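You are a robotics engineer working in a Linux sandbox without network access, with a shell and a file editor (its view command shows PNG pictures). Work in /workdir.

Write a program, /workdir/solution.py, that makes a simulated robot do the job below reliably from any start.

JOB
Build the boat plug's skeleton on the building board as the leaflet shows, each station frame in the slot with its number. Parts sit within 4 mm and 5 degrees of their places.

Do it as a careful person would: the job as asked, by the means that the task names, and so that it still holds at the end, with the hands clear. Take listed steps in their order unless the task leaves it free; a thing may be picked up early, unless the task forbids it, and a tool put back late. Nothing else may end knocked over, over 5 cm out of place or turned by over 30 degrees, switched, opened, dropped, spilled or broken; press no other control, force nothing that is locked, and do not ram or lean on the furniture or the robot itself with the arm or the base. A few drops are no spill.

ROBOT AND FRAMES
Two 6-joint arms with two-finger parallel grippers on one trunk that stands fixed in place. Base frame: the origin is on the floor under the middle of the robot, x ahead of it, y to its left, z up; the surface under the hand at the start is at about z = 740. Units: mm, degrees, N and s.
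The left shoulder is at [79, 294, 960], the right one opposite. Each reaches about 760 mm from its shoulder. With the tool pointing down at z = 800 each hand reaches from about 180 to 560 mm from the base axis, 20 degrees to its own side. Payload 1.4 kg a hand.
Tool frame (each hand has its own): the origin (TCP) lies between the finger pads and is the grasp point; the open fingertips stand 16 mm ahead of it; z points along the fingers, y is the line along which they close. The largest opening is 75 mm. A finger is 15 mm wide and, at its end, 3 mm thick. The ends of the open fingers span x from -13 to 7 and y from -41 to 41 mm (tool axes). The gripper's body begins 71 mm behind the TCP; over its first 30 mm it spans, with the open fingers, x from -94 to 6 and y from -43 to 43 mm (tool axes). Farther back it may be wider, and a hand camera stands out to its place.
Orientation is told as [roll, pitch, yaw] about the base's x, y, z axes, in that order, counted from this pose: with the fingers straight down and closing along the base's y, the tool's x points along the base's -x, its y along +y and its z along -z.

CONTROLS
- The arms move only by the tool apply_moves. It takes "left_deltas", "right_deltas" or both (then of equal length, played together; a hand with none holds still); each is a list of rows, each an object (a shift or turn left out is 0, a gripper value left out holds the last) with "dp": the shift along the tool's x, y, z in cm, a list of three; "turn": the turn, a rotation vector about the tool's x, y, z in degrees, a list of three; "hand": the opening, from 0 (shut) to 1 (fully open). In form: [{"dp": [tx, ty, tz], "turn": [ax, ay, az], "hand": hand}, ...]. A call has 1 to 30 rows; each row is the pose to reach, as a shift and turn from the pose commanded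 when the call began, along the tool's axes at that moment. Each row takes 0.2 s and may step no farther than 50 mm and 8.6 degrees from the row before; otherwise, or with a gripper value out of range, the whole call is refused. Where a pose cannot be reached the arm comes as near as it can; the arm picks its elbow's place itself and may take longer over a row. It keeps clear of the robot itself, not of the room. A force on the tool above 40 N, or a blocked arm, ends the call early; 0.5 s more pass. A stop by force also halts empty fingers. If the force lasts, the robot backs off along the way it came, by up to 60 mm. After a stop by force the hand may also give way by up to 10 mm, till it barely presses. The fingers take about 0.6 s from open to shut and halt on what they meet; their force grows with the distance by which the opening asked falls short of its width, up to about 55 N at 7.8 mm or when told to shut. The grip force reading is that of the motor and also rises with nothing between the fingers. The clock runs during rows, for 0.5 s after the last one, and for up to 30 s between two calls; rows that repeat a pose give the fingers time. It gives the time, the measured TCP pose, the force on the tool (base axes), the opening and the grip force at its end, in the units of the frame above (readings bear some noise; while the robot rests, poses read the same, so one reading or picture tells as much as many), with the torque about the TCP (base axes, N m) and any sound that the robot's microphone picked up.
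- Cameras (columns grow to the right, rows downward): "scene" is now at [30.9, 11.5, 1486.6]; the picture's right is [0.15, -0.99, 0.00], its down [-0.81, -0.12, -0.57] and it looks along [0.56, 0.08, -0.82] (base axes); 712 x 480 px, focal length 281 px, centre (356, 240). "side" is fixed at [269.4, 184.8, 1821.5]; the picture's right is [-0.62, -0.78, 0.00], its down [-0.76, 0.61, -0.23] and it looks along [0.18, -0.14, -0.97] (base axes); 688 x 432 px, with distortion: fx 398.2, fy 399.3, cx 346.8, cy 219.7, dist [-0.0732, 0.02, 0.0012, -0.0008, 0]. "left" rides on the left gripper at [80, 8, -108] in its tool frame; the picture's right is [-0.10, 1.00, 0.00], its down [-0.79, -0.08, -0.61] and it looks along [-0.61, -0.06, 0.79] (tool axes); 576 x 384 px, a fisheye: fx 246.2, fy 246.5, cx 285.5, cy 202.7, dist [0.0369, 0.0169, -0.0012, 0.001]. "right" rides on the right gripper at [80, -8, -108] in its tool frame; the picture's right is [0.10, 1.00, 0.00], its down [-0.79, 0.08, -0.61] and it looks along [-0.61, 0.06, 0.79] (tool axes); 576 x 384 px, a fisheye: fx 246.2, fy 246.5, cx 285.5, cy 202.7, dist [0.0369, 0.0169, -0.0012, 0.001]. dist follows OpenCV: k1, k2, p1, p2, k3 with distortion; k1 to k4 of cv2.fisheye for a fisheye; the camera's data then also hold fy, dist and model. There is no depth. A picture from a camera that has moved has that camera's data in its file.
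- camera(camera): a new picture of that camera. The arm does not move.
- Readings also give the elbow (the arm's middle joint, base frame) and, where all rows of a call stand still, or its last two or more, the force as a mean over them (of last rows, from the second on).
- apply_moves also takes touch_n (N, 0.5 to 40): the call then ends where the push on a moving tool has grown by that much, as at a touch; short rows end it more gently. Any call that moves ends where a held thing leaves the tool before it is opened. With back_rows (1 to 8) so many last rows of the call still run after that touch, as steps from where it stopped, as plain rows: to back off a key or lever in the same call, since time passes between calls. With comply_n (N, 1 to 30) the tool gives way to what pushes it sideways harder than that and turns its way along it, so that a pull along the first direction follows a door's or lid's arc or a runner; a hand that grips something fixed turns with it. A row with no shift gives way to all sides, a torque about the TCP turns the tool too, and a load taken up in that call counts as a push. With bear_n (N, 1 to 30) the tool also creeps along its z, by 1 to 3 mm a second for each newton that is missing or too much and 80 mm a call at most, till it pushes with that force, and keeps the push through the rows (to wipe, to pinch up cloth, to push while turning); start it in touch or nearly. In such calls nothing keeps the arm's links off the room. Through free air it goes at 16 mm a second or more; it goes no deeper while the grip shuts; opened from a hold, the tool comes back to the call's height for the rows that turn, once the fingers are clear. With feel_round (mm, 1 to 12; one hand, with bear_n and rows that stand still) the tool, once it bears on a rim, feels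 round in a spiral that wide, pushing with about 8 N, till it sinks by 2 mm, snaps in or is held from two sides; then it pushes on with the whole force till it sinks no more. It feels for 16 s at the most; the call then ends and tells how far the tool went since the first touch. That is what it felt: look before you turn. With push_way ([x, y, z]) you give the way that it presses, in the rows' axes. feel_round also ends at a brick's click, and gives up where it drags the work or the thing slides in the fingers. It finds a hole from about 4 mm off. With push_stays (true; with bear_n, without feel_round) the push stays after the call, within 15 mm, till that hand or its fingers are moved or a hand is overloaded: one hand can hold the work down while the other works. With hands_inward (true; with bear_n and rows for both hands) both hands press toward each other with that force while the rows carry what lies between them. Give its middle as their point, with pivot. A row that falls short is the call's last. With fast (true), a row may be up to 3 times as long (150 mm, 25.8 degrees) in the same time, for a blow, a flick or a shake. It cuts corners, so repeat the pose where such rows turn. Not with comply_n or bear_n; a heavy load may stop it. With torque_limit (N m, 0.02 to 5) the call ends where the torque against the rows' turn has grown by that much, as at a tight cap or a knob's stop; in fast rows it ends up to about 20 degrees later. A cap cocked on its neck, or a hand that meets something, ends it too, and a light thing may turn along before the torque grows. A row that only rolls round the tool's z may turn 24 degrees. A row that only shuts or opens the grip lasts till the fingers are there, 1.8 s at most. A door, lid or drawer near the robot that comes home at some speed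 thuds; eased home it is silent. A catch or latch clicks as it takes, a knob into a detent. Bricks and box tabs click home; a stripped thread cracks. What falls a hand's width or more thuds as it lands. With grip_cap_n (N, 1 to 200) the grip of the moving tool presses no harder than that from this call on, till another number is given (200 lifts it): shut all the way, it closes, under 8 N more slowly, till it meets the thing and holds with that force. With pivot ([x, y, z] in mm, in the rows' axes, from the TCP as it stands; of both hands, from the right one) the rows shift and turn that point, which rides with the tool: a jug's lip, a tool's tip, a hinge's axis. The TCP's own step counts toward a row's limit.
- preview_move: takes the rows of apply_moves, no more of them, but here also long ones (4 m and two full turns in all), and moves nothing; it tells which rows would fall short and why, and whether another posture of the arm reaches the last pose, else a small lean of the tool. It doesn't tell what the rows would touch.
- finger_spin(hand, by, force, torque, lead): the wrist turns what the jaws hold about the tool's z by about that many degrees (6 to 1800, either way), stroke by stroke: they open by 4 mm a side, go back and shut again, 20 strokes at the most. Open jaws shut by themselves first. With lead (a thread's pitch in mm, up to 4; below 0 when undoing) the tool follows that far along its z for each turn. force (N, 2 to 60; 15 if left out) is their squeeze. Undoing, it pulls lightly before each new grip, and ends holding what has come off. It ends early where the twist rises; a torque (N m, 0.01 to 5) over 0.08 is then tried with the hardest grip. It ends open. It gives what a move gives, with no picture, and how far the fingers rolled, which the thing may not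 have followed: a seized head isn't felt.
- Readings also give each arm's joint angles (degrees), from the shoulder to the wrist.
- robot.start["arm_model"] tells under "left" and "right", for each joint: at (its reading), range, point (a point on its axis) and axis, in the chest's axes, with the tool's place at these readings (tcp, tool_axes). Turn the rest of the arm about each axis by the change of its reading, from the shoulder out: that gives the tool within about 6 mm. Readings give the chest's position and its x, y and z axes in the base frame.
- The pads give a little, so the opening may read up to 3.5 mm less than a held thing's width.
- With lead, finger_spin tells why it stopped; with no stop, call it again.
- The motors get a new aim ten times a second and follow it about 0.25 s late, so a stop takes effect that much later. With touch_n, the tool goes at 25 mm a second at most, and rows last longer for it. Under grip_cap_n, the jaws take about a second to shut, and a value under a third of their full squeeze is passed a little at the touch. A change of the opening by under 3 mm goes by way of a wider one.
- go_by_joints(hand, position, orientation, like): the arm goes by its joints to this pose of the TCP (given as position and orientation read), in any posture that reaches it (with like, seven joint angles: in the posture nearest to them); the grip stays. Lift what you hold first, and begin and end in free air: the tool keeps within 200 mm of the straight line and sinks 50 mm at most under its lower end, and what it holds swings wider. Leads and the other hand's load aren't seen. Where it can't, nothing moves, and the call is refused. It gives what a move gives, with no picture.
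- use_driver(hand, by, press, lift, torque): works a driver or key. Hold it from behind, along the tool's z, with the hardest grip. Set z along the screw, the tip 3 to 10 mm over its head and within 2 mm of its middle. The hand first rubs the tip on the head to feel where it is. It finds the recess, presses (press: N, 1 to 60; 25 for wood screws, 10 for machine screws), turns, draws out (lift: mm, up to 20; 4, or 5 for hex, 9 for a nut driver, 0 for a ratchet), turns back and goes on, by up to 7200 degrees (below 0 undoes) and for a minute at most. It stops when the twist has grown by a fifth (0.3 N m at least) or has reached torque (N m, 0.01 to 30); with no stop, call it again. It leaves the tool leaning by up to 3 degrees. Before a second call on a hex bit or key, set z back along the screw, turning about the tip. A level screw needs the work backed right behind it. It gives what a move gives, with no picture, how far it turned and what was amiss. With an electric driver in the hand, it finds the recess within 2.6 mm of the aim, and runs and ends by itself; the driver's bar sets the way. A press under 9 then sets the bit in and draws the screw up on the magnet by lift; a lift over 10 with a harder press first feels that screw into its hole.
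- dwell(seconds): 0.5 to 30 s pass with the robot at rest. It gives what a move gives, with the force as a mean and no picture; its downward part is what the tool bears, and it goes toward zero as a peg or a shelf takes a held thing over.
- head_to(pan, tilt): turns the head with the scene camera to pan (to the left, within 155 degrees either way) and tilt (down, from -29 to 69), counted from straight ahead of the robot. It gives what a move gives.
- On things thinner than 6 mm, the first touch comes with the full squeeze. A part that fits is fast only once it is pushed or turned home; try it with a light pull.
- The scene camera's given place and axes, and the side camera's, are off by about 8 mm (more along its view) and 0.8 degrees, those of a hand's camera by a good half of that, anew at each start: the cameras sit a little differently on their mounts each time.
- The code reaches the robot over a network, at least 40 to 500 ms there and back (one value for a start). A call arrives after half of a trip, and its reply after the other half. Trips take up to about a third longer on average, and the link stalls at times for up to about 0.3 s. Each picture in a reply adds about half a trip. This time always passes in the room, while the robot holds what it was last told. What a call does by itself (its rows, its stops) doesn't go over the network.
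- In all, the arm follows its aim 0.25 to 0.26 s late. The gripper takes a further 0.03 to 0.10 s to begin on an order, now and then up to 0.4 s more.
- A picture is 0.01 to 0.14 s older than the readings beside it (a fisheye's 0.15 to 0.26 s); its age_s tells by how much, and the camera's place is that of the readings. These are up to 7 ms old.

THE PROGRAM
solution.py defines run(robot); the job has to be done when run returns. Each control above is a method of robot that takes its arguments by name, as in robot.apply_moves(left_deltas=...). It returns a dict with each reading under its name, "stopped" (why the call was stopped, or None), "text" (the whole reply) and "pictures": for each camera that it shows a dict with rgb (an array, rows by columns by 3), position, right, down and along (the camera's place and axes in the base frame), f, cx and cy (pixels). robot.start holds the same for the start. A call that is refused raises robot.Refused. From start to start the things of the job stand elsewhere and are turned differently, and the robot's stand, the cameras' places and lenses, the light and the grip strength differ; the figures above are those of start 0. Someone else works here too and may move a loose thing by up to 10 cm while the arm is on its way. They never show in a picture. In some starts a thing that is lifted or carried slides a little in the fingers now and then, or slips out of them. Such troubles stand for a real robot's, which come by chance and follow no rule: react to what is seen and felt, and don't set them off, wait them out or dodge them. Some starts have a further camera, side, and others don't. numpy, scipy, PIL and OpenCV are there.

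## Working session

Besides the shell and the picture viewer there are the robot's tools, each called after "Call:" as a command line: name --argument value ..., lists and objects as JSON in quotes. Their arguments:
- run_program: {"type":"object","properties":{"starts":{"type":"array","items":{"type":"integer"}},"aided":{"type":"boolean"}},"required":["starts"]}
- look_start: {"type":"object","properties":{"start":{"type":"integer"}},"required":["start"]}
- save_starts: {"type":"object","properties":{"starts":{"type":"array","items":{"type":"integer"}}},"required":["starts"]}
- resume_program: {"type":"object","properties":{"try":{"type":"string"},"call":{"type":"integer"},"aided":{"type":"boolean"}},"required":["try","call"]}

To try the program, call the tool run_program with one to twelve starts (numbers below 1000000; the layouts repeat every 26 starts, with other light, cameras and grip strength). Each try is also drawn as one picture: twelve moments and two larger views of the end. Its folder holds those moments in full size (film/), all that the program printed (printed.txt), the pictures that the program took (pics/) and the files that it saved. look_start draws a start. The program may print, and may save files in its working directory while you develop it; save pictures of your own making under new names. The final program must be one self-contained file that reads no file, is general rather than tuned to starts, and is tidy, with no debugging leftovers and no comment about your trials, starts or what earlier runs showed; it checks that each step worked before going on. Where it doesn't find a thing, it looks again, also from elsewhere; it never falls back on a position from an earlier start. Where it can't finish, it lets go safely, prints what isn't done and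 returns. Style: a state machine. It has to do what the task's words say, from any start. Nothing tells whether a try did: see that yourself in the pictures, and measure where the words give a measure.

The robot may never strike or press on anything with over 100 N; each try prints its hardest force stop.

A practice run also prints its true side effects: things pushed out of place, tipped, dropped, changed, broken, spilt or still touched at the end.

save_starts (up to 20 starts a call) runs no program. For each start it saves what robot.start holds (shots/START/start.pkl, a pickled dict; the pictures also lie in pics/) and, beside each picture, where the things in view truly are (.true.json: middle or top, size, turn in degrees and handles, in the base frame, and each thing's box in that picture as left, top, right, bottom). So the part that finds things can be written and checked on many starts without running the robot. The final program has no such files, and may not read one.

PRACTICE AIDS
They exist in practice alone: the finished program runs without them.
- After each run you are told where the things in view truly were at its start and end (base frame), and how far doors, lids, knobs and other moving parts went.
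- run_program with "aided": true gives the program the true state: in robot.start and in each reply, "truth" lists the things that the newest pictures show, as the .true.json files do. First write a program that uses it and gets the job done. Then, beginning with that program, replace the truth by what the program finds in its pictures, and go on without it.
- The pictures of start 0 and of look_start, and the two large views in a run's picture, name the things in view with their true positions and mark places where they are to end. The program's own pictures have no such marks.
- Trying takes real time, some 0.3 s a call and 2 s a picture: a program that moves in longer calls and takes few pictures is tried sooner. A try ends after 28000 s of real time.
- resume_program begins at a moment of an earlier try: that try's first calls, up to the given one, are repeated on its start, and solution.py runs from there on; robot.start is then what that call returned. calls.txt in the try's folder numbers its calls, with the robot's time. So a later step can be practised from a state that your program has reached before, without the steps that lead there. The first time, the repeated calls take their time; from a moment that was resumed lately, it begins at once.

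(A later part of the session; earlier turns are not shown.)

```bash
cd /workdir; cat src/a_geom.py src/b_mesh.py src/e_arm.py
```

```text
import contextlib
import copy
import dataclasses
import functools
import itertools
import math

import cv2
import numpy as np
from scipy.optimize import linear_sum_assignment
from scipy.spatial import cKDTree
from scipy.spatial.transform import Rotation

# ---------------------------------------------------------------------------
# Poses (4 x 4 matrices, mm and degrees)
# ---------------------------------------------------------------------------

DOWN = np.diag([-1.0, 1.0, -1.0])
UP = np.array([0.0, 0.0, 1.0])
SAME = np.eye(4)


def unit(v):
    return v / (np.linalg.norm(v, axis=-1, keepdims=True) + 1e-12)


def rot(vector):
    return cv2.Rodrigues(np.radians(np.asarray(vector, float)))[0]


def rotvec(matrix):
    return np.degrees(Rotation.from_matrix(matrix[:3, :3]).as_rotvec())


def pose(position=(0, 0, 0), turn=(0, 0, 0)):
    """A pose from a position and a rotation vector or matrix; or a stack of them."""
    T = np.zeros(np.shape(position)[:-1] + (4, 4))
    T[..., :3, :3] = rot(turn) if np.ndim(turn) == 1 else turn
    T[..., :3, 3] = position
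    T[..., 3, 3] = 1
    return T


def inv(T):
    return np.linalg.inv(T)


def carry(T, points):
    """Points moved by a pose, or by each of a stack of poses."""
    moved = np.asarray(points, float) @ np.swapaxes(T[..., :3, :3], -1, -2)
    return moved + (T[:3, 3] if T.ndim == 2 else T[..., None, :3, 3])


def nudged(T, step):
    """T shifted and turned along its own axes."""
    return T @ pose(step[:3], step[3:])


def between(A, B):
    """The step, along A's axes, that nudges A to B."""
    D = inv(A) @ B
    return np.r_[D[:3, 3], rotvec(D)]


def shifted(T, shift):
    return pose(shift) @ T


def backed(T, distance):
    """A tool pose, or a stack of them, drawn back along the fingers."""
    return T @ pose(-UP * np.asarray(distance, float)[..., None])


def yaw_of(T):
    return math.degrees(math.atan2(T[1, 0] - T[0, 1], T[0, 0] + T[1, 1]))


def tilt_of(T):
    return math.degrees(math.acos(np.clip(T[2, 2], -1, 1)))


# ---------------------------------------------------------------------------
# Solids
# ---------------------------------------------------------------------------

COLOURS = {
    "table": (135, 145, 150), "pine": (228, 200, 152), "pit": (160, 140, 106),
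    "brown": (190, 132, 78), "green": (105, 195, 150), "mahogany": (150, 72, 56),
    "red": (190, 52, 44), "blue": (48, 92, 175), "steel": (200, 200, 200),
    "black": (52, 52, 52), "paper": (235, 238, 235),
}


def triangulate(points):
    """Ear clipping of a flat polygon; gives triples of indices."""
    normal = np.cross(points, np.roll(points, -1, 0)).sum(0)
    left, triangles = list(range(len(points))), []
    while len(left) > 3:
        for k in range(len(left)):
            ear = [left[k - 1], left[k], left[(k + 1) % len(left)]]
            a, b, c = points[ear]
            rest = points[[i for i in left if i not in ear]]
            inside = np.all([np.cross(v - u, rest - u) @ normal > -1e-6
                             for u, v in ((a, b), (b, c), (c, a))], 0)
            if np.cross(b - a, c - b) @ normal > 0 and not inside.any():
                break
        triangles.append(ear)
        left.pop(k)
    return triangles + [left]


def box(x, y, z, colour):
    return [[(x[0], y[0], h), (x[1], y[0], h), (x[1], y[1], h), (x[0], y[1], h)] for h in z], colour


def plate(outline, across, thickness, colour):
    """An upright plate; `across` is the axis (0 or 1) of its thickness."""
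    return [[(t, u, z) if across == 0 else (u, t, z) for u, z in outline]
            for t in (-thickness / 2, thickness / 2)], colour


class Shape:
    """A union of solids, each a stack of rings with a colour."""

    def __init__(self, solids):
        vertices, faces, colours = [], [], []
        for rings, colour in solids:
            rings = np.array(rings, float)
            area = np.cross(rings[0], np.roll(rings[0], -1, 0)).sum(0)
            if area @ (rings[1] - rings[0]).mean(0) < 0:
                rings = rings[:, ::-1]
            index = len(vertices) + np.arange(rings[..., 0].size).reshape(rings.shape[:2])
            vertices += list(rings.reshape(-1, 3))
            own = [list(index[0, ::-1]), list(index[-1])]
            for a, b in zip(index, index[1:]):
                own += [[a[k - 1], a[k], b[k], b[k - 1]] for k in range(len(a))]
            faces += own
            colours += [np.log(COLOURS[colour])] * len(own)
        self.vertices = V = np.array(vertices)
        self.normals = unit(np.array([np.cross(V[f], np.roll(V[f], -1, 0)).sum(0) for f in faces]))
        self.anchors = np.array([V[f].mean(0) for f in faces])
        self.colours = np.array(colours)
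        triangles, sides = [], {}
        for n, f in enumerate(faces):
            parts = triangulate(V[f]) if len(f) > 4 else [(0, 1, 2), (0, 2, 3)][:len(f) - 2]
            triangles += [[f[i] for i in t] + [n] for t in parts]
            for k in range(len(f)):
                sides.setdefault(tuple(sorted((f[k - 1], f[k]))), []).append(n)
        self.triangles = np.array(triangles)
        self.edges = np.array([[*ends, *pair] for ends, pair in sides.items()])
        self.sharp = (self.normals[self.edges[:, 2]] * self.normals[self.edges[:, 3]]).sum(1) < 0.8
        self.low, self.high = V.min(0), V.max(0)
        self.middle = (self.low + self.high) / 2

    @functools.lru_cache(None)
    def patches(self, count=240):
        """Points strewn evenly over the surface, with their normals."""
        a, b, c = (self.vertices[self.triangles[:, k]] for k in range(3))
        areas = np.linalg.norm(np.cross(b - a, c - a), axis=1).cumsum()
        n = np.searchsorted(areas, (np.arange(count) + 0.5) / count * areas[-1])
        u, v = np.sort(np.outer(np.arange(count), (0.7549, 0.5698)) % 1).T[..., None]
        return a[n] * u + b[n] * (v - u) + c[n] * (1 - v), self.normals[self.triangles[n, 3]]

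    @functools.lru_cache(None)
    def cloud(self, spacing):
        """Points on the surface, about so far apart."""
        points = [self.vertices]
        for a, b, c in self.vertices[self.triangles[:, :3]]:
            n = 1 + int(max(np.linalg.norm([b - a, c - b, a - c], axis=1)) / spacing)
            i, j = np.triu_indices(n + 1)
            points.append(a + np.outer(i, b - a) / n + np.outer(j - i, c - a) / n)
        points = np.concatenate(points)
        first = np.unique(np.round(points / spacing) @ (1e8, 1e4, 1), return_index=True)[1]
        return points[np.union1d(first, np.arange(len(self.vertices)))]


# ---------------------------------------------------------------------------
# The arms: kinematics, and what lies between their readings and the truth
# ---------------------------------------------------------------------------

SIDES, OTHER_HAND = {"left": 1, "right": -1}, {"left": "right", "right": "left"}
UPPER_ARM, FOREARM, WRIST_LINK = 264.0, math.hypot(245, 60), 74.0
FOREARM_BEND = math.atan2(60, 245)
WRIST_TO_TCP = np.array([44.0, 0.0, 166.3])
JOINT_LOW = np.array([-148, -88, 22, -88, 2, -118.0])
JOINT_HIGH = np.array([173, 118, 165, 88, 178, 118.0])
# Sections of a finger: z, the x of its back, and how far its inner and outer faces stand from the pad.
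FINGER = np.array([(-49.3, -63, 2.9, 23.7), (-18.8, -36.6, 1.5, 11), (-10, -28, 0.6, 7.5), (16, -6, 0, 2.9)])
HAND_BALLS = np.array([(-44, 0, -85, 80), (-44, 0, -160, 55), (72, 0, -112, 40), (-10, 0, -20, 50.0)])


def about(axis, degrees):
    """Rotation matrices about one of the three axes, for any array of angles."""
    angle = np.radians(degrees)
    i, j = (axis + 1) % 3, (axis + 2) % 3
    R = np.zeros(np.shape(angle) + (3, 3))
    R[..., axis, axis] = 1
    R[..., i, i] = R[..., j, j] = np.cos(angle)
    R[..., j, i] = np.sin(angle)
    R[..., i, j] = -R[..., j, i]
    return R


def arm_links(side, q):
    """The shoulder, elbow, wrist and hand points, and the tool's pose, at joint angles q (..., 6)."""
    A = about(2, -side * q[..., 0])
    points = [A @ (20, 0, 0) + (60, 300 * side, 960)]
    for k, zero, link in ((1, 0, (0, 0, UPPER_ARM)), (2, 90, (245, 0, 60)), (3, 90, (0, 0, -WRIST_LINK))):
        A = A @ about(1, q[..., k] - zero)
        points.append(points[-1] + A @ link)
    A = A @ about(0, side * (q[..., 4] - 90)) @ about(2, side * q[..., 5]) @ DOWN
    return np.stack(points, -2), pose(points[-1] + A @ WRIST_TO_TCP, A)


def forward(side, q):
    return arm_links(side, q)[1]


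def arms_gap(side, q, other):
    """The least distance between one arm at postures q and the other arm, both taken as balls."""
    centres = []
    for s, posture in ((side, q), (-side, other)):
        points, tool = arm_links(s, posture)
        links = [points[..., :3, :] * share + points[..., 1:, :] * (1 - share) for share in (0, 0.33, 0.67)]
        centres.append(np.concatenate(links + [carry(tool, HAND_BALLS[:, :3])], -2))
    radii = np.r_[np.full(9, 50), HAND_BALLS[:, 3]]
    apart = np.linalg.norm(centres[0][..., None, :] - centres[1][..., None, :, :], axis=-1)
    return (apart - radii - radii[:, None]).min((-2, -1))


def joint_margin(q):
    return np.minimum(q - JOINT_LOW, JOINT_HIGH - q).min(-1)


def joints_for(side, T):
    """Joint angles for tool poses; the elbow comes out overstretched where one is too far."""
    x, y, z = np.moveaxis(T[..., :3, 3] - T[..., :3, :3] @ WRIST_TO_TCP - (60, 300 * side, 960), -1, 0)
    swing = np.arctan2(y, x)
    M = about(2, -np.degrees(swing)) @ T[..., :3, :3] @ DOWN
    pitch = np.arctan2(M[..., 0, 2], M[..., 2, 2])
    out, z = np.hypot(x, y) + WRIST_LINK * np.sin(pitch) - 20, z + WRIST_LINK * np.cos(pitch)
    fold = (out ** 2 + z ** 2 - UPPER_ARM ** 2 - FOREARM ** 2) / (2 * UPPER_ARM * FOREARM)
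    elbow = np.arccos(np.clip(fold, -1, 1))
    lean = np.arctan2(out, z) - np.arctan2(FOREARM * np.sin(elbow), UPPER_ARM + FOREARM * np.cos(elbow))
    elbow = elbow + FOREARM_BEND
    return np.degrees(np.stack([-side * swing, lean, elbow, pitch - lean - elbow + math.pi,
                                math.pi / 2 - side * np.arcsin(np.clip(M[..., 1, 2], -1, 1)),
                                side * np.arctan2(M[..., 1, 0], M[..., 1, 1])], -1))


def tool_pose(position, angles):
    return pose(position, Rotation.from_euler("xyz", angles, degrees=True).as_matrix() @ DOWN)


def park_pose(side):
    """Where an arm waits, out of the head camera's view of the table: position and orientation."""
    return [200, 500 * side, 990], [0, 0, 50 * side]


def park_posture(side):
    return joints_for(side, tool_pose(*park_pose(side)))


def read_pose(reply, hand):
    return tool_pose(reply[hand + "_position"], reply[hand + "_orientation"])


class Calibration:
    """A Kalman filter for one arm's errors, in the frame that the board sets.

    Its state: joint offsets (6), offsets that belong to the present posture (6), sag under the
    arm's weight (4), the shift of the arm's foot (3) and of the camera on its mount (6).
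    """

    LOCAL = np.array([0.08, 0.1, 0.15, 0.2, 0.2, 0.2])
    BORNE = np.array([[1.5, 1, 1], [0, 1, 1], [0, 0, 1], [0, 0, 1]])

    def __init__(self, side, mount):
        self.side, self.nominal = side, mount
        self.state = np.zeros(25)
        self.state[12:16] = -0.04, -0.35, -0.15, -0.8
        self.cov = spread_of(1.3, 1.2, 1.5, 2, 2, 3, *self.LOCAL, 0.1, 0.2, 0.3, 0.4,
                             12, 12, 4, 4.5, 3.5, 5, 0.4, 0.4, 0.4)
        self.posture = None

    def errors(self, q, state):
        """How far the true joint angles lie from the read ones."""
        points, tool = arm_links(self.side, q)
        masses = np.stack([points[..., 1, :], points[..., 2, :], tool[..., :3, :] @ (-44, 0, -120, 1)], -2)
        levers = self.BORNE @ masses - self.BORNE.sum(1)[:, None] * points
        across = about(2, -self.side * q[..., 0])[..., 1]
        axes = np.stack([across] * 3 + [self.side * unit(np.cross(tool[..., :3, 2], across))], -2)
        torques = (levers[..., 1] * axes[..., 0] - levers[..., 0] * axes[..., 1]) / 100
        return state[:6] + state[6:12] + (state[12:16] * torques) @ np.eye(4, 6, 1)

    def tool(self, q, state=None):
        """The tool's true pose at the read joint angles q."""
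        x = self.state if state is None else state
        return shifted(forward(self.side, q + self.errors(q, x)), x[16:19])

    def joints(self, T):
        """The joint readings at which the tool truly has pose T, and how far they are from their limits."""
        true = joints_for(self.side, shifted(T, -self.state[16:19]))
        q = true - self.errors(true - self.state[:6], self.state)
        return q, np.minimum(joint_margin(q), true[..., 2] - JOINT_LOW[2])

    def mount(self, state=None):
        x = self.state if state is None else state
        return pose(x[19:22], x[22:25]) @ self.nominal

    def camera(self, q, state=None):
        return self.tool(q, state) @ self.mount(state)

    def arrive(self, q):
        """Forgets what belonged to the last posture, as far as the arm has left it."""
        if self.posture is not None:
            keep = np.ones(25)
            keep[6:12] = math.exp(-0.1 - np.linalg.norm(q - self.posture) / 40)
            self.state *= keep
            self.cov *= np.outer(keep, keep)
            self.cov[6:12, 6:12] += np.diag(self.LOCAL ** 2 * (1 - keep[6:12] ** 2))
        self.posture = q

    def expect(self, sight):
        """Where `sight(state)` should lie in the camera, how that hangs on the state, and its spread."""
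        guess = sight(self.state)
        J = np.array([between(guess, sight(self.state + 0.01 * e)) for e in np.eye(25)]).T / 0.01
        return guess, J, J @ self.cov @ J.T + 1e-4 * np.eye(6)

    def learn(self, sight, fit):
        """Takes in a fit, whose starting spread also held that of the seen thing's own pose."""
        J, spread = self.expect(sight)[1], np.linalg.inv(fit.stiffness)
        gain = self.cov @ J.T @ fit.stiffness
        own = J @ gain @ fit.step
        self.state += gain @ fit.step
        for _ in range(2):
            self.state += gain @ (own - between(fit.guess, sight(self.state)))
        self.cov -= gain @ (spread - fit.cov) @ gain.T


@functools.lru_cache(64)
def gripper_shapes(width):
    """The fingers, and the body above them, at an opening in mm."""
    fingers = [([[(6, s * (width / 2 + inner), z), (6, s * (width / 2 + outer), z),
                  (back, s * (width / 2 + 0.4 * inner + 0.6 * outer), z), (back, s * (width / 2 + inner), z)]
                 for z, back, inner, outer in FINGER], "black") for s in (1, -1)]
    roots = [([[(8, s * (width / 2 + 1), z), (8, s * (width / 2 + 29), z),
                (back, s * (width / 2 + 29), z), (back, s * (width / 2 + 1), z)]
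               for z, back in ((-48, -64), (-62, -96), (-72, -96))], "black") for s in (1, -1)]
    span = max(48, width / 2 + 29)
    body = [box((-96, 9), (-span, span), (-100, -58), "black"), box((-80, -8), (-36, 36), (-200, -100), "black")]
    return Shape(fingers), Shape(roots + body)


@functools.lru_cache(64)
def gripper_cloud(width):
    """Points on the gripper and its camera, for clearance checks."""
    fingers, body = gripper_shapes(width)
    camera = Shape([box((64, 98), (-24, 24), (-126, -92), "black"), box((0, 70), (-14, 14), (-135, -115), "black")])
    return np.concatenate([fingers.cloud(5), body.cloud(16), camera.cloud(10)])
```

```bash
cd /workdir; cat src/h_move.py src/j_build.py | head -c 29500
```

```text
# ---------------------------------------------------------------------------
# Moving an arm
# ---------------------------------------------------------------------------

SLACK = np.array([0.12, 0.25, -0.4, 0.6, 0.6, 0.6])
CALL_ROWS = 30


class Link:
    """The robot with its latest readings. A call that is refused or stopped is a setback."""

    def __init__(self, robot):
        self.robot, self.readings, self.arms = robot, robot.start, []

    def call(self, control, **arguments):
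        try:
            reply = getattr(self.robot, control)(**arguments)
        except self.robot.Refused as reason:
            raise Setback(f"{control} was refused: {reason}") from None
        if "left_position" in reply:
            self.readings = reply
        if reply.get("stopped"):
            for arm in self.arms:
                arm.aim, arm.parked = arm.posture, False
            raise Setback(reply["stopped"].split(";")[0])
        return reply

    def picture(self, camera):
        return Picture(self.call("camera", camera=camera)["pictures"][camera])


def swings(size, count=6):
    """Shrinking swings to and fro; they leave the joints in the middle of their friction."""
    return np.outer(np.repeat(np.linspace(size, 0.7, count) * (-1) ** np.arange(count), 2), SLACK)


class Arm:
    """One arm. `aim` is the posture last asked for; `held` is the pose in its camera of `load`, taken by `grip`."""

    def __init__(self, link, hand):
        self.link, self.hand, self.side = link, hand, SIDES[hand]
        start = link.readings
        told = Picture(start["pictures"][hand]).told
        self.calibration = Calibration(self.side, inv(read_pose(start, hand)) @ told)
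        self.aim, self.parked, self.calibrated = self.posture, False, False
        self.load = self.held = self.grip = None
        link.arms.append(self)

    @property
    def posture(self):
        return joints_for(self.side, read_pose(self.link.readings, self.hand))

    @property
    def width(self):
        return float(self.link.readings[self.hand + "_width"])

    @property
    def tool(self):
        return self.calibration.tool(self.posture)

    @property
    def hold(self):
        """The tool's pose on its load."""
        return inv(self.calibration.mount() @ self.held)

    @property
    def load_pose(self):
        return self.tool @ inv(self.hold)

    def slack(self, shift, turn):
        """The spread of the load's pose if it may have slid and turned so much between the pads."""
        return spread_at(spread_of(shift, 0.5, shift, 0.5, turn, 0.5), inv(self.hold @ pose(PAD)))

    def shapes(self):
        return [(shape, self.tool) for shape in gripper_shapes(round(self.width))]

    def send(self, postures, opening=None, **options):
        """Runs one call's rows."""
        steps = [between(forward(self.side, self.aim), T) for T in forward(self.side, np.array(postures))]
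        rows = [{"dp": (step[:3] / 10).tolist(), "turn": step[3:].tolist()} for step in steps]
        if opening is not None:
            rows[0]["hand"] = float(opening / FULL_OPENING)
        self.link.call("apply_moves", **{self.hand + "_deltas": rows}, **options)
        self.aim, self.parked = postures[-1], False

    def play(self, postures, opening=None):
        """Runs through some postures, a row each."""
        while len(postures):
            turns = np.abs(np.diff([self.aim, *postures[:CALL_ROWS]], axis=0)).sum(1).cumsum()
            count = max(1, np.sum(turns < 170))
            self.send(postures[:count], opening)
            postures = postures[count:]
            lag = between(forward(self.side, self.aim), forward(self.side, self.posture))
            if np.linalg.norm(lag * (1, 1, 1, 4, 4, 4)) > 45:
                self.aim = self.posture
                raise Setback(f"the {self.hand} arm fell short")

    def take_reading_for_aim(self, share):
        """Where the tool has come to rest, it tells of the position that was asked for."""
        T = forward(self.side, self.aim)
        self.aim = joints_for(self.side, shifted(T, share * (forward(self.side, self.posture) - T)[:3, 3]))

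    def between_postures(self, a, b, stride=42.0):
        """Postures that lead from a to b, the tool going no more than so many mm in a row."""
        tools = forward(self.side, np.linspace(a, b, 21))
        steps = np.array([between(A, B) for A, B in zip(tools, tools[1:])])
        length = max(np.linalg.norm(steps[:, :3], axis=1).max(), 5.6 * np.linalg.norm(steps[:, 3:], axis=1).max())
        return list(np.linspace(a, b, 2 + int(20 * length / stride))[1:])

    def line(self, T, stride=10.0):
        """Postures that take the tool straight to the true pose T."""
        here = self.calibration.tool(self.aim)
        step = between(here, T)
        count = 1 + int(max(np.linalg.norm(step[:3]), 5.6 * np.linalg.norm(step[3:])) / stride)
        postures, margins = self.calibration.joints(np.array([nudged(here, step * k / count) for k in range(1, count + 1)]))
        if margins.min() < -1:
            raise Setback(f"the {self.hand} arm cannot go straight there")
        return list(postures)

    def glide(self, T, opening=None, stride=10.0):
        postures = self.line(T, stride)
        self.play(postures + postures[-1:], opening)

    def settle(self, postures, opening=None, size=1.8):
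        """Runs through the postures and comes to rest exactly at the last."""
        q = postures[-1]
        self.play(postures + list(q + swings(size)) + [q], opening)
        self.take_reading_for_aim(0.5)

    def press(self, force, rows, radius=0.0, correction=SAME):
        """Bears straight down for some rows, after a level correction, circling out to the radius and in again."""
        count, here = np.arange(rows), self.calibration.tool(self.aim)
        radii = radius * np.interp(count / rows, (0, 0.15, 0.45, 0.95), (0, 0.7, 1, 0))
        shifts = radii[:, None] * np.c_[np.cos(1.1 * count), np.sin(1.1 * count), np.zeros(rows)]
        postures = self.calibration.joints(shifted(correction @ here, shifts))[0]
        if postures[:, 2].min() < PRESSING_ELBOW:
            raise Setback(f"the {self.hand} arm is too far stretched to press")
        self.send(list(postures), bear_n=force, push_way=(-self.tool[2, :3]).tolist())
        self.take_reading_for_aim(1)

    def shift(self, shift):
        goal = self.within_reach(shifted(self.calibration.tool(self.aim), shift))
        self.play(self.between_postures(self.aim, goal, 12))

    def set_opening(self, opening):
        self.play([self.aim], min(opening, FULL_OPENING))

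    def close_on(self, part, T, grip):
        """Goes on to a grip of the part at T, and takes it."""
        entry = T @ grip.entry
        self.settle(self.line(entry), size=1.4)
        self.set_opening(0)
        if not grip.width - 5 < self.width < grip.width + 3:
            raise Setback(f"the fingers missed the {part.name}")
        hold = nudged(grip.hold, between(entry, self.tool) * (1, 0, 1, 0, 1, 0))
        self.load, self.held, self.grip = part, inv(hold @ self.calibration.mount()), grip

    def let_go(self):
        self.load = None
        self.set_opening(min(self.grip.width + 12, self.grip.opening))

    def check_hold(self):
        """Notes a load that has slipped out as fallen; tells whether the hand holds one."""
        if self.load and self.width < self.grip.width - 5:
            self.load.pose, self.load.slotted, self.load.fallen = None, False, True
            self.load = None
        return self.load is not None

    def get_clear(self):
        """Lifts a load; or opens a little and draws back along the fingers."""
        if self.check_hold():
            self.shift(50 * UP)
        elif np.abs(self.aim - park_posture(self.side)).max() > 10:
            self.set_opening(self.width + 10)
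            self.shift(-60 * self.tool[:3, 2])

    def within_reach(self, T):
        """A posture for the pose T, drawn in toward the shoulder as far as needed."""
        inward = unit(np.array([60 - T[0, 3], 300 * self.side - T[1, 3], 0]))
        postures = self.calibration.joints(np.array([shifted(T, inward * pull) for pull in range(0, 250, 8)]))[0]
        q = postures[np.argmax(postures[:, 2] > JOINT_LOW[2] + 7)]
        return np.clip(q, JOINT_LOW + 3, JOINT_HIGH - 3)

    def cloud(self, opening):
        """Points on the gripper and its load, in the tool's frame."""
        points = gripper_cloud(round(opening))
        if self.load is None:
            return points
        return np.r_[points, carry(inv(self.hold), self.load.shape.cloud(5))]

    def route(self, goal, obstacles, opening):
        """Postures that lead to the posture `goal`, over whatever stands between."""
        cloud = self.cloud(max(self.width, opening or 0))
        ends = [self.calibration.tool(q) for q in (self.aim, goal)]
        best = None
        for height in (0, 100, 140, 180, 220, 260, 300):
            stops = [self.aim]
            for q, T in zip((self.aim, goal), ends):
                rise = TABLE + height - T[2, 3]
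                stops += [self.within_reach(shifted(T, UP * rise * share)) for share in (0.5, 1)] if rise > 5 else [q, q]
            stops = [*stops[:3], stops[4], stops[3], goal]
            fine = np.array([q for a, b in zip(stops, stops[1:]) for q in self.between_postures(a, b, 12)])
            tools = self.calibration.tool(fine)
            room = np.minimum(obstacles.room(carry(tools, cloud)), 1 + body_room(carry(forward(self.side, fine), cloud)))
            way = np.cumsum(np.r_[0, np.linalg.norm(np.diff(tools[:, :3, 3], axis=0), axis=1)])
            wanted = np.searchsorted(GAPS, 0.45 * np.minimum(way, way[-1] - way))
            cost = np.sum(np.maximum(wanted - room, 0) ** 2) + 5 * np.sum(room == 0) + way[-1] / 400
            if best is None or cost < best[0]:
                best = cost, stops
        stops = [q for q, last in zip(best[1], [None] + best[1]) if last is None or np.abs(q - last).max() > 1e-6]
        postures = []
        for n, (a, b) in enumerate(zip(stops, stops[1:])):
            postures += self.between_postures(a, b)
        return self.eased([self.aim] + postures)

    def eased(self, postures):
        """The same way, with short rows at its start and its end."""
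        marks = np.arange(len(postures), dtype=float)
        ramp = np.array([0.2, 0.55]) * min(1.0, marks[-1] / 2)
        inner = np.linspace(ramp[1], marks[-1] - ramp[1], max(2, len(postures) - 1))
        times = np.r_[ramp[0], inner, marks[-1] - ramp[0], marks[-1]]
        return list(np.array([np.interp(times, marks, column) for column in np.array(postures).T]).T)

    def travel(self, goal, obstacles, opening=None):
        self.play(self.route(goal, obstacles, opening) + [goal] * 3, opening)

    def outlook(self, worker, T, things):
        """A posture from which the camera sees the broad side of the other arm's load at T; or None."""
        shape, tool = worker.load.shape, T @ worker.hold
        points = carry(T, shape.vertices[::1 + len(shape.vertices) // 30])
        draws = np.random.default_rng(0).uniform((-330, -150, 80, -20, -35, -100), (30, 330, 230, 20, 15, 50), (20000, 6))
        draws *= (1, self.side, 1, self.side, 1, self.side)
        tools = tool_pose(draws[:, :3] + (*points.mean(0)[:2], TABLE), draws[:, 3:])
        postures, margins = self.calibration.joints(tools)
        cameras = tools @ self.calibration.mount()
        rays = points - cameras[:, None, :3, 3]
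        worth = np.abs(rays @ tool[:3, 1]) / (np.sum(rays ** 2, -1) + 150 ** 2)
        rays = unit(rays @ cameras[:, :3, :3])
        worth *= (np.abs(rays[..., 0]) < 0.8) & (np.abs(rays[..., 1]) < 0.55) & (rays[..., 2] > 0.55)
        working = np.array([worker.calibration.joints(shifted(tool, UP * rise))[0] for rise in (0, 50)])
        usable = (margins > 10) & (arms_gap(self.side, postures[:, None], working).min(1) > 35)
        obstacles, cloud = Obstacles(things + [(shape, T)]), gripper_cloud(FULL_OPENING)
        hands = [(s, tool) for s in gripper_shapes(round(worker.width))]
        choices = []
        for n in np.argsort(-worth.mean(1) * usable)[:300]:
            way = np.linspace(self.aim, postures[n], 12)
            if (usable[n] and obstacles.room(carry(tools[n], cloud)) == len(GAPS)
                    and body_room(carry(forward(self.side, postures[n]), cloud)) == len(GAPS)
                    and arms_gap(self.side, way[:, None], working).min() > 25):
                scene = [(s, inv(cameras[n]) @ B) for s, B in things + hands + [(s, tools[n]) for s in gripper_shapes(FULL_OPENING)]]
                free = cast(rays[n], scene, UP)[0] > np.linalg.norm(points - cameras[n, :3, 3], axis=1) - 3
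                choices.append(((worth[n] * free).mean(), n))
                if len(choices) == 60:
                    break
        return postures[max(choices)[1]] if choices else None

    def looks_at(self, point, obstacles, count=4):
        """Postures from which the camera sees a point from close by, each from another side."""
        angles = np.random.default_rng(0).uniform((-45, -50, -100), (45, 25, 100), (1500, 3))
        tools = tool_pose(np.zeros_like(angles), angles)
        cameras = tools @ self.calibration.mount()
        lines = cameras[:, :3, :3] @ unit(np.array([0, -0.35, 1]))
        tools = shifted(tools, point - 225 * lines - cameras[:, :3, 3])
        postures, margins = self.calibration.joints(tools)
        cloud = gripper_cloud(FULL_OPENING)[::3]
        room = np.minimum(obstacles.room(carry(tools, cloud)), body_room(carry(forward(self.side, postures), cloud)))
        usable = np.flatnonzero((margins > 8) & (room == len(GAPS)) & (lines[:, 2] < -0.7))
        chosen = sorted(usable, key=lambda n: lines[n, 2])[:1]
        while 0 < len(chosen) < count:
            chosen.append(usable[(lines[usable] @ lines[chosen].T).max(1).argmin()])
        return sorted(postures[chosen], key=lambda q: q[5])

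    def park(self, obstacles):
        if not self.parked:
            position, angles = park_pose(self.side)
            self.play(self.route(park_posture(self.side), obstacles, None))
            self.link.call("go_by_joints", hand=self.hand, position=position, orientation=angles)
            self.parked = True


# ---------------------------------------------------------------------------
# The job, as a state machine: each state does one thing and gives back the next state
# ---------------------------------------------------------------------------

# Views of the left hand, as (offset from a thing, orientation); the right hand's are mirrored.
BOARD_VIEWS = (((-50, 110, 200), (0, -12, 0)), ((-40, 10, 150), (-12, -22, -45)),
               ((-20, 190, 150), (-22, -5, 35)), ((-90, 130, 140), (12, -30, -10)))
RACK_VIEWS = (((-70, -50, 170), (0, -15, 0)), ((-90, 40, 170), (0, -20, 0)), ((-60, -110, 150), (0, -15, 30)))
TABLE_VIEWS = (((-30, 150, 220), (0, -25, 0)), ((-30, 400, 220), (0, -25, 15)),
               ((-200, 430, 210), (0, 5, 15)), ((-190, 130, 210), (0, 5, -25)))
HEAD_AIMS = ((0, 58), (25, 54), (-25, 54), (0, 47))
MOST_SETBACKS, MOST_ATTEMPTS = 20, 4


class Builder:
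    """`arm` is at work; `watcher` is the other arm. `leads` lists the parts that need a close look."""

    def __init__(self, robot):
        self.link, self.bench = Link(robot), Bench()
        self.arms = {hand: Arm(self.link, hand) for hand in SIDES}
        self.arm, self.watcher = self.arms.values()
        self.plan, self.setbacks, self.attempts = None, 0, 0
        self.searched, self.reviewed, self.leads = False, True, []

    def run(self, state):
        while state:
            try:
                state = state()
            except Setback as trouble:
                print(f"Setback: {trouble}.")
                self.setbacks += 1
                state = self.recover if self.setbacks <= MOST_SETBACKS + 3 else self.finish

    # Helpers of the states

    @property
    def step(self):
        return next((step for step in self.bench.steps if not step.filled), None)

    def use(self, hand):
        """Makes this arm the working one, with the other out of its way."""
        if self.arm.hand != hand:
            self.watcher.park(self.bench.obstacles())
            self.arm, self.watcher = self.watcher, self.arm
        self.watcher.park(self.bench.obstacles())
        return self.arm

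    def view(self):
        return HandView(self.bench, self.arm, self.watcher)

    def view_from(self, thing, offset, angles, opening=FULL_OPENING):
        arm = self.arm
        T = tool_pose(thing[:3, 3] + np.multiply(offset, (1, arm.side, 1)), np.multiply(angles, (arm.side, 1, arm.side)))
        arm.travel(arm.within_reach(T), self.bench.obstacles(), opening)
        return self.view()

    def side_view(self):
        """The watcher's view of the work, placed by the board; or None."""
        view = None if self.watcher.parked else HandView(self.bench, self.watcher, self.arm)
        return view if view and view.sight_board() else None

    def planner(self, part):
        calibrations = {hand: arm.calibration for hand, arm in self.arms.items()}
        return Planner(calibrations, part, self.bench.goal(self.step), self.bench.obstacles(part), self.bench.area)

    def check_hold(self):
        if not self.arm.check_hold():
            raise Setback(f"the {self.plan.part.name} has slipped out of the fingers")

    def replan(self, to_seat):
        """Plans anew for the load, as it is held."""
        arm = self.arm
        grip = dataclasses.replace(arm.grip, hold=arm.hold)
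        return self.planner(arm.load).onward({arm.hand: (grip[None], np.zeros(1))}, to_seat)

    def look_at_seat(self, pressed=False):
        """Measures the load and its place; gives both their poses."""
        self.check_hold()
        arm, view, step = self.arm, self.view(), self.step
        if not view.sight_board(pressed):
            raise Setback("the board is not to be seen")
        seen, side_view = view.sight_load(), self.side_view()
        T = side_view and side_view.sight_neighbours_load(view.camera @ arm.held)
        if T is not None:
            arm.held = inv(view.camera) @ T
        elif not seen:
            raise Setback(f"the {arm.load.name} is not to be seen in the fingers")
        if step.base:
            (side_view or view).sight_seated(step.base.filled, self.bench.goal(step.base))
        return view.camera @ arm.held, self.bench.goal(step)

    # Getting to know the table

    def begin(self):
        for arm in self.arms.values():
            arm.shift(UP * max(0, TABLE + 220 - arm.tool[2, 3]))
        return self.survey

    def survey(self):
        """Looks over the table with the head's camera, the arms aside."""
        bench = self.bench
        for arm in (self.watcher, self.arm):
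            arm.park(bench.obstacles())
        if self.setbacks > MOST_SETBACKS:
            return self.finish
        missing, racks_found = bench.loose(), False
        for pan, tilt in HEAD_AIMS:
            if np.abs(np.subtract(self.link.readings["head pan, tilt"], (pan, tilt))).max() > 2:
                self.link.call("head_to", pan=pan, tilt=tilt)
            view = HeadView(bench, self.link)
            if view.placed:
                if bench.leaflet is None:
                    view.find_leaflet()
                racks_found, missing = view.find_racks(), view.find(missing)
                if racks_found and bench.area is None:
                    view.find_area()
                if racks_found and not missing:
                    break
        if not racks_found:
            raise Setback("the board or a rack is not to be seen")
        return self.calibrate

    def calibrate(self):
        """Each arm looks at the board from several postures, to learn where its hand truly is."""
        for arm in self.arms.values():
            if arm.calibrated:
                continue
            self.use(arm.hand)
            sightings = 0
            for n, (offset, angles) in enumerate(BOARD_VIEWS):
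                view = self.view_from(self.bench.board, offset, angles, 30 if n else FULL_OPENING)
                if n < 2:
                    view.sight_fingers()
                sightings += view.sight_board()
            if sightings < 3:
                raise Setback(f"the {arm.hand} camera does not make out the board")
            arm.calibrated = True
        return self.read_racks

    def read_racks(self):
        for rack in sorted(self.bench.unread_racks, key=lambda T: T[1, 3]):
            self.use("left" if rack[1, 3] > self.bench.board[1, 3] else "right")
            for offset, angles in RACK_VIEWS:
                view = self.view_from(rack, offset, angles)
                view.sight_board()
                if view.read_rack(rack):
                    break
            else:
                raise Setback("the frames in a rack cannot be told apart")
        return self.choose

    def search(self):
        """Looks with the hands' cameras for the parts that the head's camera does not show standing."""
        bench, views = self.bench, []
        for hand, (offset, angles) in itertools.product((self.arm.hand, self.watcher.hand), TABLE_VIEWS):
            missing = [part for part in bench.loose() if part.pose is None]
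            if missing:
                views = views or [HeadView(bench, self.link)]
                self.use(hand)
                views.append(self.view_from(bench.board, offset, angles))
                views[-1].sight_board()
                views[-1].find(missing)
        for part in (part for part in bench.loose() if part.pose is None):
            for part.pose in bench.likely_poses(part, views)[:1]:
                self.leads.append(part)
        self.searched = True
        return self.choose

    def examine(self):
        """Looks at a part from all sides, to learn how it lies."""
        bench, part, views = self.bench, self.leads.pop(0), []
        shape, middle = part.shape, carry(part.pose, part.shape.middle)
        arm = self.use("left" if middle[1] > 0 else "right")
        for posture in arm.looks_at(middle, bench.obstacles()):
            arm.travel(posture, bench.obstacles(), FULL_OPENING)
            views.append(self.view())
            views[-1].sight_board()
        part.pose = T = bench.pinpoint(part, views, [part.pose] + bench.likely_poses(part, views, middle)) if views else None
        part.fallen, part.misses = True, 0
        if T is None:
            raise Setback(f"the {part.name} is not to be made out")
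        if shape is STRINGER and T[2, 2] < 0:
            part.pose = half_turned(shape, T, X_AXIS)
        if shape in FRAMES and T[:3, 0] @ bench.board[:3, 0] < 0:
            part.pose = half_turned(shape, T)
        standing = put_down(shape, part.pose)
        if not bench.seat(part) and np.abs(between(standing, part.pose)).max() < 4:
            part.pose, part.fallen = standing, False
        return self.choose

    def review(self):
        """Looks over the skeleton, and reopens the steps whose parts do not seem to be in place."""
        bench = self.bench
        doubtful = [step for step in bench.steps if step.filled and not bench.covered(step)]
        for hand, (offset, angles) in itertools.product((self.arm.hand, self.watcher.hand), TABLE_VIEWS[::3]):
            if doubtful:
                self.use(hand)
                view = self.view_from(bench.board, offset, angles)
                view.sight_board()
                doubtful = [step for step in doubtful if not (view.sight_seated(step.filled, bench.goal(step))
                                                              and bench.in_place(step, step.filled))]
        for step in doubtful:
            self.leads.append(step.filled)
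            step.filled.seated, step.filled = False, None
        self.reviewed = True
        return self.choose

    # Moving a part

    def choose(self):
        """Plans the next move of the first step that is not done, once it is known how things lie."""
        if self.leads:
            return self.examine
        if not self.searched:
            return self.search
        if not self.reviewed:
            return self.review
        if self.step is None:
            return self.finish
        parts = [part for part in self.step.choice if not part.seated and part.pose is not None]
        if not parts:
            raise Setback(f"the {self.step.choice[0].name} is not to be seen")
        self.plan = cheapest(self.planner(part).plan() for part in parts)
        if self.plan is None:
            self.leads += parts
            raise Setback(f"no grip reaches the {parts[0].name}")
        return self.approach

    def approach(self):
        """Brings the open hand before the part and looks at it from there."""
        plan, part, arm = self.plan, self.plan.part, self.use(self.plan.hand)
        expected = part.pose
        entry = expected @ plan.grip.entry
        arm.travel(arm.calibration.joints(hovering(part, expected, entry))[0], self.bench.obstacles(), plan.grip.opening)
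        view = self.view()
        view.sight_board()
        fit = view.confirm(part)
        if fit is None:
            part.pose, part.slotted, part.misses = None, False, part.misses + 1
            part.fallen |= part.misses > 1
            raise Setback(f"the {part.name} is not where it was")
        place = view.learn_from(fit)
        part.pose = place if part.fallen else levelled(place, expected[2, 3]) if part.slotted else put_down(part.shape, place)
        moved = between(entry, part.pose @ plan.grip.entry)
        if np.linalg.norm(moved[:3]) > 10 or np.linalg.norm(moved[3:]) > (2 if part.slender and not part.fallen else 8):
            self.attempts += 1
            if self.attempts > MOST_ATTEMPTS:
                raise Setback(f"the {part.name} seems to lie elsewhere at each look")
            return self.choose
        return self.grasp

    def grasp(self):
        """Takes the part, lifts it clear and sees how it sits in the fingers."""
        part, grip, arm = self.plan.part, self.plan.grip, self.arm
        T = part.pose
        arm.glide(hovering(part, T, T @ grip.entry))
        arm.close_on(part, T, grip)
        part.pose, part.slotted, part.fallen, part.misses = None, False, False, 0
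        arm.glide(shifted(arm.tool, UP * lift_height(part, T, T @ grip.entry)), stride=7)
        self.check_hold()
        self.view().sight_load()
        return self.carry

    def carry(self):
        plan, arm = self.plan, self.arm
        over = 0 if plan.next_grip else plan.part.depth + 12
        posture, margin = arm.calibration.joints(shifted(plan.target, UP * over) @ arm.hold)
        if margin < 0:
            raise Setback(f"the {plan.part.name} cannot be carried there as it is held")
        arm.travel(posture, self.bench.obstacles())
        self.check_hold()
        self.attempts = 0
        return self.watch if plan.final else self.hand_over if plan.next_grip else self.set_down

    def hand_over(self):
        """The other hand takes the load, and the first lets go."""
        giver, taker, part, grip = self.arm, self.watcher, self.plan.part, self.plan.next_grip
        self.view().sight_load()
        T = giver.load_pose
        taker.travel(taker.calibration.joints(backed(T @ grip.entry, MEETING_GAP))[0], self.bench.obstacles(), grip.opening)
        for gap in (60, 45):
            T = HandView(self.bench, taker, giver).sight_neighbours_load(T, spread_of(3, 3, 3, 1, 1, 1))
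            if T is None:
                raise Setback(f"the {part.name} is not to be seen in the other hand")
            taker.glide(backed(T @ grip.entry, gap))
        taker.close_on(part, T, grip)
        self.arm, self.watcher = taker, giver
        giver.let_go()
        giver.glide(backed(giver.tool, MEETING_GAP))
        giver.park(self.bench.obstacles())
        self.check_hold()
        self.view().sight_load()
        plan = self.replan(True)
        if plan is None:
            raise Setback(f"the {part.name} cannot be brought anywhere as it is held")
        self.plan = plan
        return self.carry

    def watch(self):
        """Brings the other hand's camera to where it sees a flat load from the side."""
        bench, part = self.bench, self.plan.part
        if part.flat:
            posture = self.watcher.outlook(self.arm, shifted(self.plan.target, UP * part.depth), bench.things())
            if posture is not None:
                things = bench.things() + self.arm.shapes() + [(part.shape, self.arm.load_pose)]
                self.watcher.travel(posture, Obstacles(things), FULL_OPENING)
        return self.align

    def align(self):
        """Brings the load just over its seat."""
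        arm, part = self.arm, self.plan.part
        _, goal = self.look_at_seat()
        arm.settle(arm.line(shifted(goal, UP * (part.depth + 3)) @ arm.hold))
        self.attempts += 1
        return self.insert

    def insert(self):
        """Bears the load down into its seat; where it sticks or sits off centre, circles about the right spot."""
        arm, part = self.arm, self.plan.part
        arm.press(4, *((28, 1.5 + self.attempts / 2) if self.attempts > 1 else (11 + part.depth // 4, 0)))
        for nudges in range(4):
            T, goal = self.look_at_seat(pressed=True)
            heights = (carry(inv(goal) @ T, part.foot) - part.foot)[:, 2]
            if heights.mean() < 3:
                goal = self.bench.
```

```bash
cd /workdir; cat src/h_move.py src/j_build.py | tail -c +29501
```

```text
board @ self.bench.place(self.step)
            off = np.linalg.norm((T - goal)[:2, 3]) - (0 if part.slender else 0.4 if self.step.base else 1.2)
            if heights.mean() < 2 and heights.max() < 3 and off < 1.3 + 0.4 * nudges:
                return self.release
            if nudges == 3 or (nudges and heights.mean() > part.depth - 5):
                break
            turn = pose((*goal[:2, 3], 0), (0, 0, yaw_of(goal @ inv(T))))
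            arm.press(4 + nudges, 22, 3 if heights.mean() > 3 else 1.5, turn @ pose((*-T[:2, 3], 0)))
        if self.attempts == MOST_ATTEMPTS:
            raise Setback(f"the {part.name} does not go in")
        arm.settle(arm.line(shifted(arm.tool, UP * (part.depth + 14 - heights.min())), 6))
        return self.align

    def set_down(self):
        """Stands the load on the table, to take it anew from there."""
        arm = self.arm
        self.view().sight_load()
        arm.settle(arm.line(shifted(self.plan.target, UP * 3) @ arm.hold), size=1.4)
        arm.press(2, 6)
        return self.release

    def release(self):
        """Lets go and draws back."""
        arm, part, final = self.arm, self.plan.part, self.plan.final
        tool, self.attempts = arm.tool, 0
        part.pose, part.slotted = self.bench.goal(self.step) if final else put_down(part.shape, arm.load_pose), final
        arm.let_go()
        arm.glide(hovering(part, part.pose, tool), stride=8)
        if final:
            return self.inspect
        return self.survey if self.setbacks > MOST_SETBACKS else self.choose

    def inspect(self):
        """Measures the placed part from beside it."""
        arm, part, tool, view = self.arm, self.plan.part, self.arm.tool, self.side_view()
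        aside = tool[:3, 1] * np.sign(tool[:3, 1] @ ((60, 300 * arm.side, 0) - tool[:3, 3]))
        shifts = [70 * aside + 25 * UP, 40 * aside + 40 * tool[:3, 0] + 60 * UP]
        while not (view and view.sight_seated(part, self.bench.goal(self.step)) and self.bench.seat(part)):
            if not shifts:
                part.slotted = False
                self.leads.append(part)
                break
            self.use(arm.hand).travel(arm.within_reach(shifted(tool, shifts.pop(0))), self.bench.obstacles())
            view = self.view()
            view.sight_board()
        self.reviewed = self.step is not None
        if not part.seated:
            raise Setback(f"the {part.name} does not seem to sit right")
        return self.survey

    # Setbacks, and the end

    def recover(self):
        """Gets the hands clear, the working one with its load if it still has one."""
        self.searched, self.reviewed, self.attempts = False, False, 0
        if self.plan:
            self.plan.part.failed_entries += [grip.entry for grip in (self.plan.grip, self.plan.next_grip) if grip]
        for arm in (self.watcher, self.arm) if self.plan and self.plan.next_grip else (self.arm, self.watcher):
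            arm.get_clear()
        self.watcher.park(self.bench.obstacles())
        if self.arm.load:
            return self.put_back
        self.plan = None
        return self.survey

    def put_back(self):
        """Finds free table for a load that did not get to its place."""
        plan = self.replan(False)
        if plan is None and not self.plan.final:
            raise Setback(f"there is no room to put the {self.plan.part.name} down")
        self.plan = plan or self.plan
        return self.carry

    def finish(self):
        """Takes the arms aside and tells how the job stands. A load that is still held is lowered and let go."""
        with contextlib.suppress(Setback):
            if self.arm.load:
                for _ in range(3):
                    self.arm.press(2, CALL_ROWS)
                self.arm.let_go()
                self.arm.get_clear()
            for arm in (self.watcher, self.arm):
                arm.park(self.bench.obstacles())
        left = [step.choice[0].name for step in self.bench.steps if not step.filled]
        print(f"Not in place: {', '.join(left)}." if left else "The skeleton is built.")


def run(robot):
    builder = Builder(robot)
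    builder.run(builder.begin)
```

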